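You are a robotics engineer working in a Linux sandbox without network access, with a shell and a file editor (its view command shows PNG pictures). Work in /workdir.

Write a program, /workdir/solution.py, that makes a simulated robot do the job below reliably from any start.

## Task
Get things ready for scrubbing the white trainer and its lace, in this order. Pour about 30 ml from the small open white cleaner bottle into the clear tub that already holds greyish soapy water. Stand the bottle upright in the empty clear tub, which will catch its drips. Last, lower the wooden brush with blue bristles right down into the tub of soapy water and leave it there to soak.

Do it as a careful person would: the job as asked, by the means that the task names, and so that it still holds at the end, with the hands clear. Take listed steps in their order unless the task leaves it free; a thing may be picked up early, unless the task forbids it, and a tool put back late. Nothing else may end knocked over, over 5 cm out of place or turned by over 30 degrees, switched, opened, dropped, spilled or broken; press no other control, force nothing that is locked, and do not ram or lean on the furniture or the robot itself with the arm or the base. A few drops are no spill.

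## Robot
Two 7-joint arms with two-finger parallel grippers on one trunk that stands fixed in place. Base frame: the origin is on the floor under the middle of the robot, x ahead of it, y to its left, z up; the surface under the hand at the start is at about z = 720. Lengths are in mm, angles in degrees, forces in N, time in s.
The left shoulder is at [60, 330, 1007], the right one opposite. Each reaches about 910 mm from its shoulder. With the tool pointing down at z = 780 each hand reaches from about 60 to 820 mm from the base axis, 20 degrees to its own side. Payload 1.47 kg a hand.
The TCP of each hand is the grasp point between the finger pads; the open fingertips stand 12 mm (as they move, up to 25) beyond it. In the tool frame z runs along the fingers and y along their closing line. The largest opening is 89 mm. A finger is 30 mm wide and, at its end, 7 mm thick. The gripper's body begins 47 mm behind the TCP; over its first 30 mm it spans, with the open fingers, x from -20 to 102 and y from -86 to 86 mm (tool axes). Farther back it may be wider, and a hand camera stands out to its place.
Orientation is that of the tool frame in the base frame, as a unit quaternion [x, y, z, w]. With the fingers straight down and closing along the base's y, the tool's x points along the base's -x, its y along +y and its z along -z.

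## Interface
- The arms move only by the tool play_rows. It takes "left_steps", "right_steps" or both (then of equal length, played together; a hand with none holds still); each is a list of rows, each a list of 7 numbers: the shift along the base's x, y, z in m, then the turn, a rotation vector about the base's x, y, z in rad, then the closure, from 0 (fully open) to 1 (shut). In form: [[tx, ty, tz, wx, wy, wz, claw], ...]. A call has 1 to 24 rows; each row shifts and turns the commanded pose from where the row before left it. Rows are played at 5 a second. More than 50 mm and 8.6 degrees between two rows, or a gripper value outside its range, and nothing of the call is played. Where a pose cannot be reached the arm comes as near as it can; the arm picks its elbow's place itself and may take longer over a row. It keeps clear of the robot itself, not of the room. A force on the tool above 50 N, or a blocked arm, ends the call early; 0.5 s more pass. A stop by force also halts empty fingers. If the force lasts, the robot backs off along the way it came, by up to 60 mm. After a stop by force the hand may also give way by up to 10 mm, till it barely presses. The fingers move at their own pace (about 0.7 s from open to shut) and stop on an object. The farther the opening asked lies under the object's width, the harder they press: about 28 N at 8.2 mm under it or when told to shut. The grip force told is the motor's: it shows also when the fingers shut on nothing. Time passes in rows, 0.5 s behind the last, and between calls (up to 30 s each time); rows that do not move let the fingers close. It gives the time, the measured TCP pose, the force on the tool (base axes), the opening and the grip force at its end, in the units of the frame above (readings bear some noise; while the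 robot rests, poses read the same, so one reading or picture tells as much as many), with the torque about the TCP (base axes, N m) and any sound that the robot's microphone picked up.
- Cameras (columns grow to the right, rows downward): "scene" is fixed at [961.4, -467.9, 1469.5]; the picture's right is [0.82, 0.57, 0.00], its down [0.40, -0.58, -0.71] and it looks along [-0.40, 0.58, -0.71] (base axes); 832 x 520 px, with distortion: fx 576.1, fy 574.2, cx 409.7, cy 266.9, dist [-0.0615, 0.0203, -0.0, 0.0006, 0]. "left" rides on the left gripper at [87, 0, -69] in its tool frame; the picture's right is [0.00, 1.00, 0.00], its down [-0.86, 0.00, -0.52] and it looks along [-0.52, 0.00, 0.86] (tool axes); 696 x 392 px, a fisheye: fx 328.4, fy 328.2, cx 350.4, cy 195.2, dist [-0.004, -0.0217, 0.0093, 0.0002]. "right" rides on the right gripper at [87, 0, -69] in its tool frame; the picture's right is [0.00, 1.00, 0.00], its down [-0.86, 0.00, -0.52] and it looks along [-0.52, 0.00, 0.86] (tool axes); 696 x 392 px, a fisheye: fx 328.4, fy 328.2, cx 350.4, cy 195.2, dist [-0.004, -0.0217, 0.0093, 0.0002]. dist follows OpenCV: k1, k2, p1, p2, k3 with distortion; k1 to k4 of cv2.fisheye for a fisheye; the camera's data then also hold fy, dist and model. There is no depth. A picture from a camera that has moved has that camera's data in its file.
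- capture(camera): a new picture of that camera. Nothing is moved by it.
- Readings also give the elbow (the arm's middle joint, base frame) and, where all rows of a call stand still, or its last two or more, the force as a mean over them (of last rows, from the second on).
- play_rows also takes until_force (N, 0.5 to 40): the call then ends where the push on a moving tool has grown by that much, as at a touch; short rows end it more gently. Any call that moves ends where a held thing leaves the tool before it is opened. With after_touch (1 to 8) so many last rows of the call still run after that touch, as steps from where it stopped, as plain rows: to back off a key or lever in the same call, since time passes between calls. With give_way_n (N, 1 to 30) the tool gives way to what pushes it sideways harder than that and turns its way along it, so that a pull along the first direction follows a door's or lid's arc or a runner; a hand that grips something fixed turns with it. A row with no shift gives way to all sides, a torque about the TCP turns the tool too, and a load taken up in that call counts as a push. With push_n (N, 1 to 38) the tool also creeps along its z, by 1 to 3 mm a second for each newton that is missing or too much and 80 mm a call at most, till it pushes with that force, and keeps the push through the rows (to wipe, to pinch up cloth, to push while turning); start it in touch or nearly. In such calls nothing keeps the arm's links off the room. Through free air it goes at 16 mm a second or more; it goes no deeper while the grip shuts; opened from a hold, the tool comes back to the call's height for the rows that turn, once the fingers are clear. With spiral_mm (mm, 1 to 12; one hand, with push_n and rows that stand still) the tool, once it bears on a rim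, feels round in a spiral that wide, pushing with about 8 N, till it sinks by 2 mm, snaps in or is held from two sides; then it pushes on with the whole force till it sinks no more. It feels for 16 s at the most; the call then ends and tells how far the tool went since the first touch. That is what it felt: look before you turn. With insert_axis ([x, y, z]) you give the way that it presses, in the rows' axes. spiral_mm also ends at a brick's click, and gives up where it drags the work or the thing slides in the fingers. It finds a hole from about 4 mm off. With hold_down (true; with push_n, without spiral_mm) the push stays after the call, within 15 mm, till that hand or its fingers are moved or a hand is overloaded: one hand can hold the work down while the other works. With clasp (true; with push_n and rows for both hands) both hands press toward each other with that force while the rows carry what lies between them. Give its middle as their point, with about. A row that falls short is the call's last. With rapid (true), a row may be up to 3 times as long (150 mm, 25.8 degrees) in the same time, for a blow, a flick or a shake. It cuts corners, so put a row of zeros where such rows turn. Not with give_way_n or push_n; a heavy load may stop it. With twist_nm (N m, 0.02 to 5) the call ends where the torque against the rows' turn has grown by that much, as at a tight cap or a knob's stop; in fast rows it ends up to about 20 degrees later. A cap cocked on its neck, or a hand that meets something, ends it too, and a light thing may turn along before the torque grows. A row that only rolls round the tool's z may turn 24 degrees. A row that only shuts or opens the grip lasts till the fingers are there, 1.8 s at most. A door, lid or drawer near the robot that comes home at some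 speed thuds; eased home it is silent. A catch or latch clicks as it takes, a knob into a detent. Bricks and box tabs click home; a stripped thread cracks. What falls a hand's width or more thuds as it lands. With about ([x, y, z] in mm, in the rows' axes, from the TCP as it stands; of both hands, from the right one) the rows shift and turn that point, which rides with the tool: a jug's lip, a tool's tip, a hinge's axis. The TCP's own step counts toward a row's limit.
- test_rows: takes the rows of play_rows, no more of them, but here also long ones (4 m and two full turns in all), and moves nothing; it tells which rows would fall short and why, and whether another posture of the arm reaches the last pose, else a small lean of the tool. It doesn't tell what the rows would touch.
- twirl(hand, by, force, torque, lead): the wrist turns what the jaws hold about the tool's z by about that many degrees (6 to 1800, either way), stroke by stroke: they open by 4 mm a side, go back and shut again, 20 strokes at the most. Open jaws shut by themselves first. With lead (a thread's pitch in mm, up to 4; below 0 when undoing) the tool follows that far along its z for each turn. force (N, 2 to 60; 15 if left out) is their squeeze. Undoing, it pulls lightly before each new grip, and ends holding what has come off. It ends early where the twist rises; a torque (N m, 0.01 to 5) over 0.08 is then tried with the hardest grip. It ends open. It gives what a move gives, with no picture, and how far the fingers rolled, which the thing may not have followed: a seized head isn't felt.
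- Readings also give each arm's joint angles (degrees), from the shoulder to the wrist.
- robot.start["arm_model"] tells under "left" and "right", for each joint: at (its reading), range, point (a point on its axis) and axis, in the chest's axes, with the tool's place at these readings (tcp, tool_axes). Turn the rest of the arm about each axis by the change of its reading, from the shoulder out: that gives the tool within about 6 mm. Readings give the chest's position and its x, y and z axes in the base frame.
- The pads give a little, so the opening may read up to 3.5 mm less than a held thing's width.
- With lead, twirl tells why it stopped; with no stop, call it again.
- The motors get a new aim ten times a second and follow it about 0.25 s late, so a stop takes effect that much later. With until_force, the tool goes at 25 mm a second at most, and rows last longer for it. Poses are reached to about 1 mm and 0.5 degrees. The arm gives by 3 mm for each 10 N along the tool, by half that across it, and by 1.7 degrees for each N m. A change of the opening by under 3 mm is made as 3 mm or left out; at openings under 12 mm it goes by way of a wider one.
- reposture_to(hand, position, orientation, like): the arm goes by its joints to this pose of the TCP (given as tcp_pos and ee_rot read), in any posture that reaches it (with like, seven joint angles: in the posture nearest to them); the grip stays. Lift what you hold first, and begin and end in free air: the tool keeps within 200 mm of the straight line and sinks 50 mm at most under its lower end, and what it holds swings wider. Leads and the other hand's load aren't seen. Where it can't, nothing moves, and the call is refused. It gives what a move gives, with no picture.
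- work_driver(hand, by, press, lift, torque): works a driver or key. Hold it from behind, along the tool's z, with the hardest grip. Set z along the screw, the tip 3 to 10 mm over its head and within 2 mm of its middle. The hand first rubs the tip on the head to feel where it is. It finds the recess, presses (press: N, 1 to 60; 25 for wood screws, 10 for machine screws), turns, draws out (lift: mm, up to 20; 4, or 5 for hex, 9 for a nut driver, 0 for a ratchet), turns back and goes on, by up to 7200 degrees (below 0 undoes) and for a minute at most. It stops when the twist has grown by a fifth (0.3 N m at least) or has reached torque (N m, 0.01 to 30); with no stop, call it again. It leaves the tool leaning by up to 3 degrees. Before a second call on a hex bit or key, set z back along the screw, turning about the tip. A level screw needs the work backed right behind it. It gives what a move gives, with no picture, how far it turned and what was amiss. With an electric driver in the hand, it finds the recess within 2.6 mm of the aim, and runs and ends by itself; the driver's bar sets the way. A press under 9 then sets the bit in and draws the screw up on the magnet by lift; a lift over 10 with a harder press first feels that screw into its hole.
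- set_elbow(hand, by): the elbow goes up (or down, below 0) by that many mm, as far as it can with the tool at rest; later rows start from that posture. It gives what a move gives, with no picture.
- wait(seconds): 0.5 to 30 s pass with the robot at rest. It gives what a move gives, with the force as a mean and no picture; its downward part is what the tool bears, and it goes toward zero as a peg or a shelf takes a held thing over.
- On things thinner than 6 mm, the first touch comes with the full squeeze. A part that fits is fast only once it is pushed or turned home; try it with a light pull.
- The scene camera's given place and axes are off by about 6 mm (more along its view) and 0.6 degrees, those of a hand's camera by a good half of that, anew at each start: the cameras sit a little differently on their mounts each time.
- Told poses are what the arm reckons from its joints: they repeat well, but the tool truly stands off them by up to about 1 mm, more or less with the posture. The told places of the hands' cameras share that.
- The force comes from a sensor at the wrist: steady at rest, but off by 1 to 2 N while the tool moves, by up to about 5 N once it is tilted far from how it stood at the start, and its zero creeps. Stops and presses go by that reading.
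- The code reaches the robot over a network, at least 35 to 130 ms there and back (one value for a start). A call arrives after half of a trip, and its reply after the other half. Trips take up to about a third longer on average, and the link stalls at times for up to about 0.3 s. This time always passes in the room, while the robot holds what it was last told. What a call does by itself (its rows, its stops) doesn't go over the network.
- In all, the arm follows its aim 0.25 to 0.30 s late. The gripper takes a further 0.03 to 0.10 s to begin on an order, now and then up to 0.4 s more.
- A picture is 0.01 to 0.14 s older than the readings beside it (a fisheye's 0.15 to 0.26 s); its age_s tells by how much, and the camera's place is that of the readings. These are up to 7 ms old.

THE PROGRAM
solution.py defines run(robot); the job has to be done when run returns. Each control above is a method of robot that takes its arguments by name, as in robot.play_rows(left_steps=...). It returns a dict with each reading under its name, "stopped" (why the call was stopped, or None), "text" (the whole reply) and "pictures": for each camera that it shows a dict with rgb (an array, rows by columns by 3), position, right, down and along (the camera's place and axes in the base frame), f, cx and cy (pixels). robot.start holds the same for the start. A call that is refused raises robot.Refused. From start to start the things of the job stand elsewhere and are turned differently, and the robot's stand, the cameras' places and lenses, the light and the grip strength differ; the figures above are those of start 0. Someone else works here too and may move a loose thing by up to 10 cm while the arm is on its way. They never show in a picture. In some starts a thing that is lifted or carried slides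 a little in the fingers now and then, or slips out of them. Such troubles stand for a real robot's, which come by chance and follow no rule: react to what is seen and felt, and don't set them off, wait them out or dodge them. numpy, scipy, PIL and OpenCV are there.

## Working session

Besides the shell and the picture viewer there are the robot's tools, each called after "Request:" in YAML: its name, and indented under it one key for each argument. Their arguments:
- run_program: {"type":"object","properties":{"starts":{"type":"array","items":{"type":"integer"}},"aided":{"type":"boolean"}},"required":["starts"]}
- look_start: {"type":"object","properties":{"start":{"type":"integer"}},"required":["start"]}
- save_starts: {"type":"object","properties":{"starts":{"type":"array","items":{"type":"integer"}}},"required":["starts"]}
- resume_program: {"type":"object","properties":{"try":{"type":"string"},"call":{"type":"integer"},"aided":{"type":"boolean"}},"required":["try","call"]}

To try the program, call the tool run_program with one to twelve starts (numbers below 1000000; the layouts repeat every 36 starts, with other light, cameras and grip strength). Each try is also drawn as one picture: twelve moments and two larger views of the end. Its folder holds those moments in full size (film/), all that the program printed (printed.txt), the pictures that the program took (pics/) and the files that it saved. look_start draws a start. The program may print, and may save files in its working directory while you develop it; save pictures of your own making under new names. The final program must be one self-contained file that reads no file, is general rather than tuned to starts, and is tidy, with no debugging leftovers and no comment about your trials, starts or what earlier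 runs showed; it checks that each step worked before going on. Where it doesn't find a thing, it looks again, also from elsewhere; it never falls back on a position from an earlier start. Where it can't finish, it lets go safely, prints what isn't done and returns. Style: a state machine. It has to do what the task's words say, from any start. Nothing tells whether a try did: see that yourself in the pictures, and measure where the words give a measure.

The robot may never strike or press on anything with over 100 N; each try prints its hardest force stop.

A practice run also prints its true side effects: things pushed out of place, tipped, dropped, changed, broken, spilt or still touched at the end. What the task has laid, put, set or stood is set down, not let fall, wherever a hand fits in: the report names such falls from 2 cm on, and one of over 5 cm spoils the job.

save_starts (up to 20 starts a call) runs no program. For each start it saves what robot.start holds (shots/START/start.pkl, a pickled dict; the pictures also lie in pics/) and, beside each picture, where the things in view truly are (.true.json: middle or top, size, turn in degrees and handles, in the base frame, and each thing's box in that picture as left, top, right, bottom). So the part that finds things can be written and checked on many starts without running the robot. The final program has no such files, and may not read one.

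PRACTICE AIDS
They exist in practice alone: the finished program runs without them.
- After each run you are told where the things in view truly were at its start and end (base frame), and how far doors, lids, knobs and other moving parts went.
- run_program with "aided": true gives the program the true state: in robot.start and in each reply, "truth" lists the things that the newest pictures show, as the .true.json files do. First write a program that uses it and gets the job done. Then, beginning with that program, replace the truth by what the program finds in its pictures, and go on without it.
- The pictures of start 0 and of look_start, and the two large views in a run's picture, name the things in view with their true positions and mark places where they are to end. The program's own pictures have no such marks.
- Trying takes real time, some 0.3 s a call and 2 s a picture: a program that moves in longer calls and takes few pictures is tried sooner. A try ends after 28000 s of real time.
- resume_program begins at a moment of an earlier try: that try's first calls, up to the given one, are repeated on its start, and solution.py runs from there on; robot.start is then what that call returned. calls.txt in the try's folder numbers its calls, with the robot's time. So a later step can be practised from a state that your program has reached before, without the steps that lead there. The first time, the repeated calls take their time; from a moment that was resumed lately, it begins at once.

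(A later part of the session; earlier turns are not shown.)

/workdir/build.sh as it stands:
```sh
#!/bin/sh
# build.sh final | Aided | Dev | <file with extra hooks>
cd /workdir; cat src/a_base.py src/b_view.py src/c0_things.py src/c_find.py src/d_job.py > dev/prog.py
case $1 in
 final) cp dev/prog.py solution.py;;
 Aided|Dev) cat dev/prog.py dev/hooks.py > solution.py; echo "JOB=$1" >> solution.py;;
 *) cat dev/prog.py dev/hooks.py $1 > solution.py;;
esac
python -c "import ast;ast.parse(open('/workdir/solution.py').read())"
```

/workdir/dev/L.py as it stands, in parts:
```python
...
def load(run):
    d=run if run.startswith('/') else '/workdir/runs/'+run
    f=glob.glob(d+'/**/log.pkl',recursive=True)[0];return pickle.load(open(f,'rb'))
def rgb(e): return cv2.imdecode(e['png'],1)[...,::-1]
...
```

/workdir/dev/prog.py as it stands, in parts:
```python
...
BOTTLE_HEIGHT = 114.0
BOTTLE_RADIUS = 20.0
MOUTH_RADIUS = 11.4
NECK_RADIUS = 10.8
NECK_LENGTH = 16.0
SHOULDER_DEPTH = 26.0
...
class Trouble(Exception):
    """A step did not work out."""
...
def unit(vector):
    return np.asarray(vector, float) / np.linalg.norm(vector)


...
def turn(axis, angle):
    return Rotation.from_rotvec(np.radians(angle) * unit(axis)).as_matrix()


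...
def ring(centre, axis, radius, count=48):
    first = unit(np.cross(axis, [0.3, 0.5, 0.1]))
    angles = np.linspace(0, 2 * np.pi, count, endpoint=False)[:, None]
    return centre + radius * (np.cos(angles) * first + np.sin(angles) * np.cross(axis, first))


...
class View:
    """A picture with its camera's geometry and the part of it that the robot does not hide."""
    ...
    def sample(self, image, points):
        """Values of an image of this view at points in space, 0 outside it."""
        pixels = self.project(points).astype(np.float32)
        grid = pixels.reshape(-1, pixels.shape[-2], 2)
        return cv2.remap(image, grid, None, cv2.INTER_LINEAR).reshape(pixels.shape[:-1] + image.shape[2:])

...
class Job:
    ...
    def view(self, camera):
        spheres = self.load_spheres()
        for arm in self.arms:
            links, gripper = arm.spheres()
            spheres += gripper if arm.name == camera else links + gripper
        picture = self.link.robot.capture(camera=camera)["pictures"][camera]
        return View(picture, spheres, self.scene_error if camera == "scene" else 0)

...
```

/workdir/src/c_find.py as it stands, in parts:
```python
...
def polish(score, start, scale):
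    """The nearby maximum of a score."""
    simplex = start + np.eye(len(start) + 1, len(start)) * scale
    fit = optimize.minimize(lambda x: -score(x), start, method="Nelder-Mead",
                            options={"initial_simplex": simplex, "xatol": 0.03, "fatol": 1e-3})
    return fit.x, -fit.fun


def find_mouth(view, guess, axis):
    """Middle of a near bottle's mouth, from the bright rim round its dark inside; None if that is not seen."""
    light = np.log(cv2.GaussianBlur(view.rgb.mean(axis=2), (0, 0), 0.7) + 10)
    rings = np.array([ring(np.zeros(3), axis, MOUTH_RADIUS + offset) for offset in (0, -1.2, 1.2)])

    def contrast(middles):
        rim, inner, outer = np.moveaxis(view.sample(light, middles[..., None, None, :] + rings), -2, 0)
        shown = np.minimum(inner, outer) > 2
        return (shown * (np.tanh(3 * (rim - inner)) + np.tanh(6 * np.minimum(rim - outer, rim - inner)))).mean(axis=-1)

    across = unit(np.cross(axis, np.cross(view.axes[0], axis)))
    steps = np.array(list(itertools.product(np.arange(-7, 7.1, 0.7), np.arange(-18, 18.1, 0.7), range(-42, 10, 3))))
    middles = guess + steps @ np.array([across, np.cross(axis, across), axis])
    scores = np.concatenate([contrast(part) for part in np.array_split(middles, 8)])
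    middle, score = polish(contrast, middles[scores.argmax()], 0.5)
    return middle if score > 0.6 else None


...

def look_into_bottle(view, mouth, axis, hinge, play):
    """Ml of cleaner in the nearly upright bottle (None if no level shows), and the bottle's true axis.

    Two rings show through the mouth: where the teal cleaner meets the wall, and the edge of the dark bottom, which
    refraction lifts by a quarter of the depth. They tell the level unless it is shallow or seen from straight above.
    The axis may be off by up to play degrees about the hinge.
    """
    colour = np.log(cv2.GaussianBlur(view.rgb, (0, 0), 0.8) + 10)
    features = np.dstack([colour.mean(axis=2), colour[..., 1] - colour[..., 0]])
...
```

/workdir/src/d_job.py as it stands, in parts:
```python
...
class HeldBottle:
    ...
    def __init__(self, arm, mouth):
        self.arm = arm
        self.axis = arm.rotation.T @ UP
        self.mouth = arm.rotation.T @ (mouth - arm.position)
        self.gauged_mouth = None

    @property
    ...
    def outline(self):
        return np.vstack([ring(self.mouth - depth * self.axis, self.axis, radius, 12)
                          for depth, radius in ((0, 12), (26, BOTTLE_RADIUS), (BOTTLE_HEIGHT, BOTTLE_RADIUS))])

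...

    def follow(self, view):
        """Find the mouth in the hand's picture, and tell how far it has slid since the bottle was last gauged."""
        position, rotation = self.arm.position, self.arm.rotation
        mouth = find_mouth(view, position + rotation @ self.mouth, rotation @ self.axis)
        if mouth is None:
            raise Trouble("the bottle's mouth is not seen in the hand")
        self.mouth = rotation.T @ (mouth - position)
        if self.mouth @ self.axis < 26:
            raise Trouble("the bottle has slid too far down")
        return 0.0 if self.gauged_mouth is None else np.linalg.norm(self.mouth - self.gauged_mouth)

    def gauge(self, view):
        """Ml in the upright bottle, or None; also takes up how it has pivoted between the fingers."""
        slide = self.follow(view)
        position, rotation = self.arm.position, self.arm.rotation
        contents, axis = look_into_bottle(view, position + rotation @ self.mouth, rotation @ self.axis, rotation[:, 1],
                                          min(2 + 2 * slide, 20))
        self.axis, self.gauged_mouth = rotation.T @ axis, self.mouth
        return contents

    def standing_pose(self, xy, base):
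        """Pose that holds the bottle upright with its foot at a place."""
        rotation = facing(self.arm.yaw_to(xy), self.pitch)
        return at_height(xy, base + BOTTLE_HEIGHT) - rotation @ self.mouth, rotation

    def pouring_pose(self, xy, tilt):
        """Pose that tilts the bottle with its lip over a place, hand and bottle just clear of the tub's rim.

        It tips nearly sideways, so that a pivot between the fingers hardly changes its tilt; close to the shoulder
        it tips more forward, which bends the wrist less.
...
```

```bash
cd /workdir && python - <<'E'
p='src/c_find.py';s=open(p).read()
a=s.index('def find_mouth');b=s.index('def look_into_bottle')
s=s[:a]+'''def log_light(view):
    return np.log(cv2.GaussianBlur(view.rgb.mean(axis=2), (0, 0), 0.7) + 10)


def rim_contrast(view, light, axis):
    """A score for places of a bottle's mouth: how well a bright rim shows there round a dark inside."""
    rings = np.array([ring(np.zeros(3), axis, MOUTH_RADIUS + offset) for offset in (0, -1.2, 1.2)])

    def contrast(middles):
        rim, inner, outer = np.moveaxis(view.sample(light, middles[..., None, None, :] + rings), -2, 0)
        shown = np.minimum(inner, outer) > 2
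        return (shown * (np.tanh(3 * (rim - inner)) + np.tanh(6 * np.minimum(rim - outer, rim - inner)))).mean(axis=-1)

    return contrast


def find_mouth(view, guess, axis):
    """Middle of a near bottle's mouth, or None if it is not seen."""
    contrast = rim_contrast(view, log_light(view), axis)
    across = unit(np.cross(axis, np.cross(view.axes[0], axis)))
    steps = np.array(list(itertools.product(np.arange(-7, 7.1, 0.7), np.arange(-18, 18.1, 0.7), range(-42, 10, 3))))
    middles = guess + steps @ np.array([across, np.cross(axis, across), axis])
    scores = np.concatenate([contrast(part) for part in np.array_split(middles, 8)])
    middle, score = polish(contrast, middles[scores.argmax()], 0.5)
    return middle if score > 0.6 else None


def off_axis(view, points, middle, axis):
    """How far from a ring's middle the rays from the camera to points pass through the ring's plane."""
    rays = points - view.origin
    crossings = view.origin + rays * ((middle - view.origin) @ axis / (rays @ axis))[..., None]
    return np.linalg.norm(crossings - middle, axis=-1)


def find_lean(view, mouth, axis, hinge, play):
    """Mouth and rough axis of a near bottle that is likely to have pivoted about a hinge by play degrees at most.

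    The axis is told by the edges below the mouth: the neck's lower end, inside and outside, and the shoulder.
    """
    light = log_light(view)
    edges = ((NECK_LENGTH, NECK_RADIUS, 0.4), (NECK_LENGTH, NECK_RADIUS + 1.2, 1), (SHOULDER_DEPTH, BOTTLE_RADIUS, 1))

    def sharpness(top, now_axis, depth, radius):
        middle, outward = top - depth * now_axis, ring(np.zeros(3), now_axis, 1.0, 72)
        points = middle + radius * outward
        shown = (off_axis(view, points, top, now_axis) - MOUTH_RADIUS) * np.sign(radius - MOUTH_RADIUS) > 1.4
        across = np.array([-4.5, -1.5, 1.5, 4.5]) * np.linalg.norm(middle - view.origin) / view.focal[0]
        steps = np.diff(view.sample(light, points + across[:, None, None] * outward), axis=0)
        inner, edge, outer = np.abs(ndimage.uniform_filter1d(steps, 5, mode="wrap"))
        return shown @ np.tanh((edge - (inner + outer) / 2) / 0.1)

    def fit(pivot):
        now_axis = turn(hinge, pivot) @ axis
        top, contrast = polish(rim_contrast(view, light, now_axis), mouth, (0.5, 0.5, 2))
        score = 40 * contrast + sum(share * sharpness(top, now_axis, depth, radius) for depth, radius, share in edges)
        return score - min((pivot / play) ** 2, 5), top, now_axis

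    return max(map(fit, range(-24, 25)), key=lambda result: result[0])[1:]


'''+s[b:]
open(p,'w').write(s)
E
./build.sh Dev; cd dev; cat > t_ln.py <<'E'
from L import *
import time
D=pickle.load(open('/tmp/ds.pkl','rb'));half=int(sys.argv[1]);rng=np.random.default_rng(half);E=[]
ang=lambda a,b,h:np.degrees(np.arctan2(np.cross(b,a)@h,a@b))
for kind,name,pc,R,m,ax in D[half::2]:
    v=View(pc);h=R[:,1];off=rng.choice([-1,1])*rng.uniform(6,16);a0=turn(h,off)@ax
    m1=find_mouth(v,m+rng.normal(0,2,3),a0)
    if m1 is None: print(kind,name,'no mouth',round(off));continue
    t=time.time();m2,a1=find_lean(v,m1,a0,h,4);t=time.time()-t
    e=[ang(a1,ax,h),np.linalg.norm(m2-m)];E.append(e)
    if abs(e[0])>2.6 or e[1]>1.5: print(kind,name,round(off),np.round(e,1),'cam off %.0f'%np.linalg.norm(np.cross(v.origin-m,ax)),flush=True)
E=np.array(E);print('mean',E.mean(0).round(2),'sd',E.std(0).round(2),len(E),t)
E
(timeout 570 python t_ln.py 0 > /tmp/o1 2>&1 & timeout 570 python t_ln.py 1 >/tmp/o2 2>&1; wait; cat /tmp/o1 /tmp/o2)
```

```text
log 18_56_19 10 [2.8 0.4] cam off 4
log 20_69_25 -16 [3.3 0.1] cam off 2
mean [0.28 0.12] sd [0.91 0.12] 113 0.5947616100311279
piv 1048_1 -16 [-9.5  3.5] cam off 32
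log 16_51_28 10 [3.  0.2] cam off 17
log 18_56_21 -14 [3.6 0.4] cam off 4
log 23_69_21 14 [-4.2  0.1] cam off 1
bad 074 -13 [3.2 0.6] cam off 32
mean [0.18 0.15] sd [1.4  0.33] 112 0.6414926052093506
```

```bash
cd /workdir && python - <<'E'
p='src/d_job.py';s=open(p).read()
a=s.index('    def follow(self, view):');b=s.index('    def standing_pose')
s=s[:a]+'''    def follow(self, view):
        """Find the bottle in the hand's picture, and tell how far its mouth has slid since it was last gauged."""
        position, rotation = self.arm.position, self.arm.rotation
        mouth, axis = position + rotation @ self.mouth, rotation @ self.axis
        for _ in range(2):
            mouth = find_mouth(view, mouth, axis)
            if mouth is None:
                raise Trouble("the bottle's mouth is not seen in the hand")
            slide = np.linalg.norm(rotation.T @ (mouth - position) - self.gauged_mouth)
            if slide < 1.5:
                break
            mouth, axis = find_lean(view, mouth, axis, rotation[:, 1], 2 * slide)
        self.mouth, self.axis = rotation.T @ (mouth - position), rotation.T @ axis
        if self.mouth @ self.axis < 26:
            raise Trouble("the bottle has slid too far down")
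        if not 26 < self.pitch < 46:
            raise Trouble("the bottle has turned too far in the fingers")
        return slide

    def gauge(self, view):
        """Ml in the upright bottle, or None; also refines its axis."""
        slide = self.follow(view)
        position, rotation = self.arm.position, self.arm.rotation
        contents, axis = look_into_bottle(view, position + rotation @ self.mouth, rotation @ self.axis, rotation[:, 1],
                                          min(2 + 2 * slide, 4))
        self.axis, self.gauged_mouth = rotation.T @ axis, self.mouth
        return contents

'''+s[b:]
s=s.replace('''        self.mouth = arm.rotation.T @ (mouth - arm.position)
        self.gauged_mouth = None
''','''        self.mouth = self.gauged_mouth = arm.rotation.T @ (mouth - arm.position)
''')
s=s.replace("(26, BOTTLE_RADIUS), (BOTTLE_HEIGHT, BOTTLE_RADIUS))])","(SHOULDER_DEPTH, BOTTLE_RADIUS),\n                                                (BOTTLE_HEIGHT, BOTTLE_RADIUS))])")
open(p,'w').write(s)
E
./build.sh Dev; cd dev; python t_ax.py 025_start1023 034_left 038_left 042_left | tail -1;python t_ax.py 025_start1023 080_left 084_left 088_left | tail -1; python t_ax.py 025_start1023 126_left 130_left 133_left | tail -1; python t_ax.py 033_start1076 034_right 038_right 042_right 046_right 052_right 058_right 064_right 070_right 074_right 091_right 099_right; cat > t_l3.py <<'E'
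from L import *
out={}
for kind,name,pc,R,m,ax in pickle.load(open('/tmp/ds.pkl','rb')):
    if kind!='piv': continue
    v=View(pc)
    try: c,a=look_into_bottle(v,m,ax,R[:,1],4);r='%s/%.1f'%(c and round(c),np.degrees(np.arccos(min(1,a@ax))))
    except Trouble: r='T'
    out.setdefault(name.split('_')[0],[]).append('p%.0f o%.0f %s'%(np.degrees(np.arcsin(-R[2,2])),np.linalg.norm(np.cross(v.origin-m,ax)),r))
for k,v in out.items(): print(k,' | '.join(v))
E
python t_l3.py
```

```text
042_left hand pitch 34.9 believed 35.4 [ 9.9 -3.4  8.9] the bottle has slid too far down
088_left hand pitch 34.9 believed 38.6 [10.5 -3.5  5.6] the bottle has slid too far down
133_left hand pitch 35.1 believed 36.8 [21.4 -3.1  3.1] the bottle has slid too far down
038_right hand pitch 35.0 believed 35.6 [ 43.4  -3.9 -21.4] 45.13792847126158
042_right hand pitch 35.0 believed 35.4 [ 43.3  -3.8 -21.4] 45.88208010497349
046_right hand pitch 35.6 believed 35.7 [ 41.4  -3.6 -23.8] 43.04135004210908
052_right hand pitch 34.0 believed 35.7 [ 41.5  -2.9 -23.9] ('slide', np.float64(0.7))
058_right hand pitch 35.8 believed 33.8 [ 42.4  -3.7 -22.9] 44.588440148213635
064_right hand pitch 33.6 believed 27.8 [ 44.2  -3.1 -17.6] ('slide', np.float64(5.6))
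070_right hand pitch 33.9 believed 24.8 [ 44.6  -3.5 -15.7] the bottle has turned too far in the fingers
074_right hand pitch 44.6 believed 24.8 [ 44.3  -3.6 -15.3] the bottle has turned too far in the fingers
091_right hand pitch 45.0 believed 23.8 [ 47.8  -3.5 -19.2] the bottle has turned too far in the fingers
099_right hand pitch 44.7 believed 23.8 [ 47.7  -3.5 -19.2] the bottle has turned too far in the fingers
1048 p35 o18 56/0.4 | p28 o32 T | p22 o42 T | p17 o51 T | p24 o32 T | p42 o2 None/0.6 | p48 o8 None/0.4 | p54 o23 53/0.4
1050 p35 o18 47/0.4 | p28 o32 T | p42 o4 None/0.4
1051 p35 o14 60/0.3 | p28 o31 T | p22 o40 T | p17 o47 T | p24 o31 T | p42 o4 None/0.4 | p48 o7 None/0.6 | p54 o21 60/0.5
1058 p35 o20 57/0.1 | p28 o32 T | p22 o42 T | p17 o49 T | p24 o32 T | p42 o5 None/0.3 | p48 o7 None/0.5 | p54 o21 57/0.6
50 p35 o15 46/0.5 | p28 o31 T | p22 o40 T | p17 o47 T | p24 o30 T | p42 o3 None/0.5 | p48 o8 None/0.0 | p54 o22 45/0.3
```

View /workdir/view/a.png

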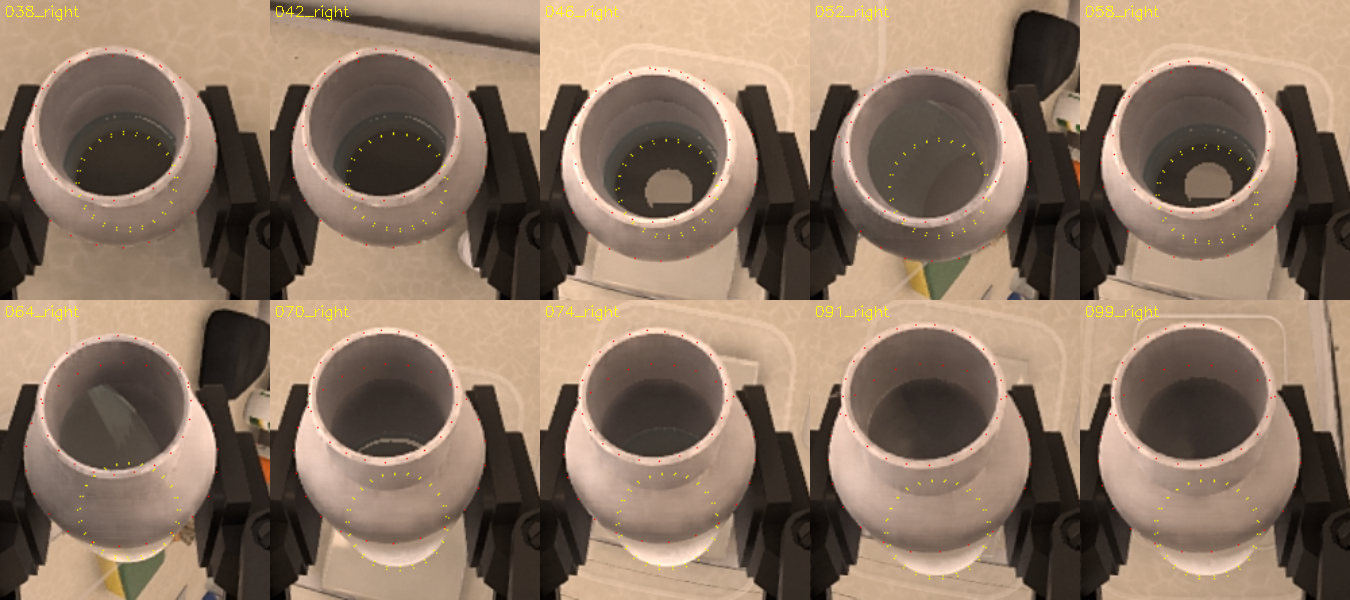

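```bash
cd /workdir && cat build.sh && ./build.sh final && awk 'length>120' solution.py | wc -l && wc -l solution.py && python3 -c "import ast;ast.parse(open('solution.py').read())"
```

```text
#!/bin/sh
# build.sh final | Aided | Dev | <file with extra hooks>
cd /workdir; cat src/a_base.py src/b_view.py src/c0_things.py src/c_find.py src/d_job.py > dev/prog.py
case $1 in
 final) cp dev/prog.py solution.py;;
 Aided|Dev) cat dev/prog.py dev/hooks.py > solution.py; echo "JOB=$1" >> solution.py;;
 *) cat dev/prog.py dev/hooks.py $1 > solution.py;;
esac
python -c "import ast;ast.parse(open('/workdir/solution.py').read())"
0
1256 solution.py
```

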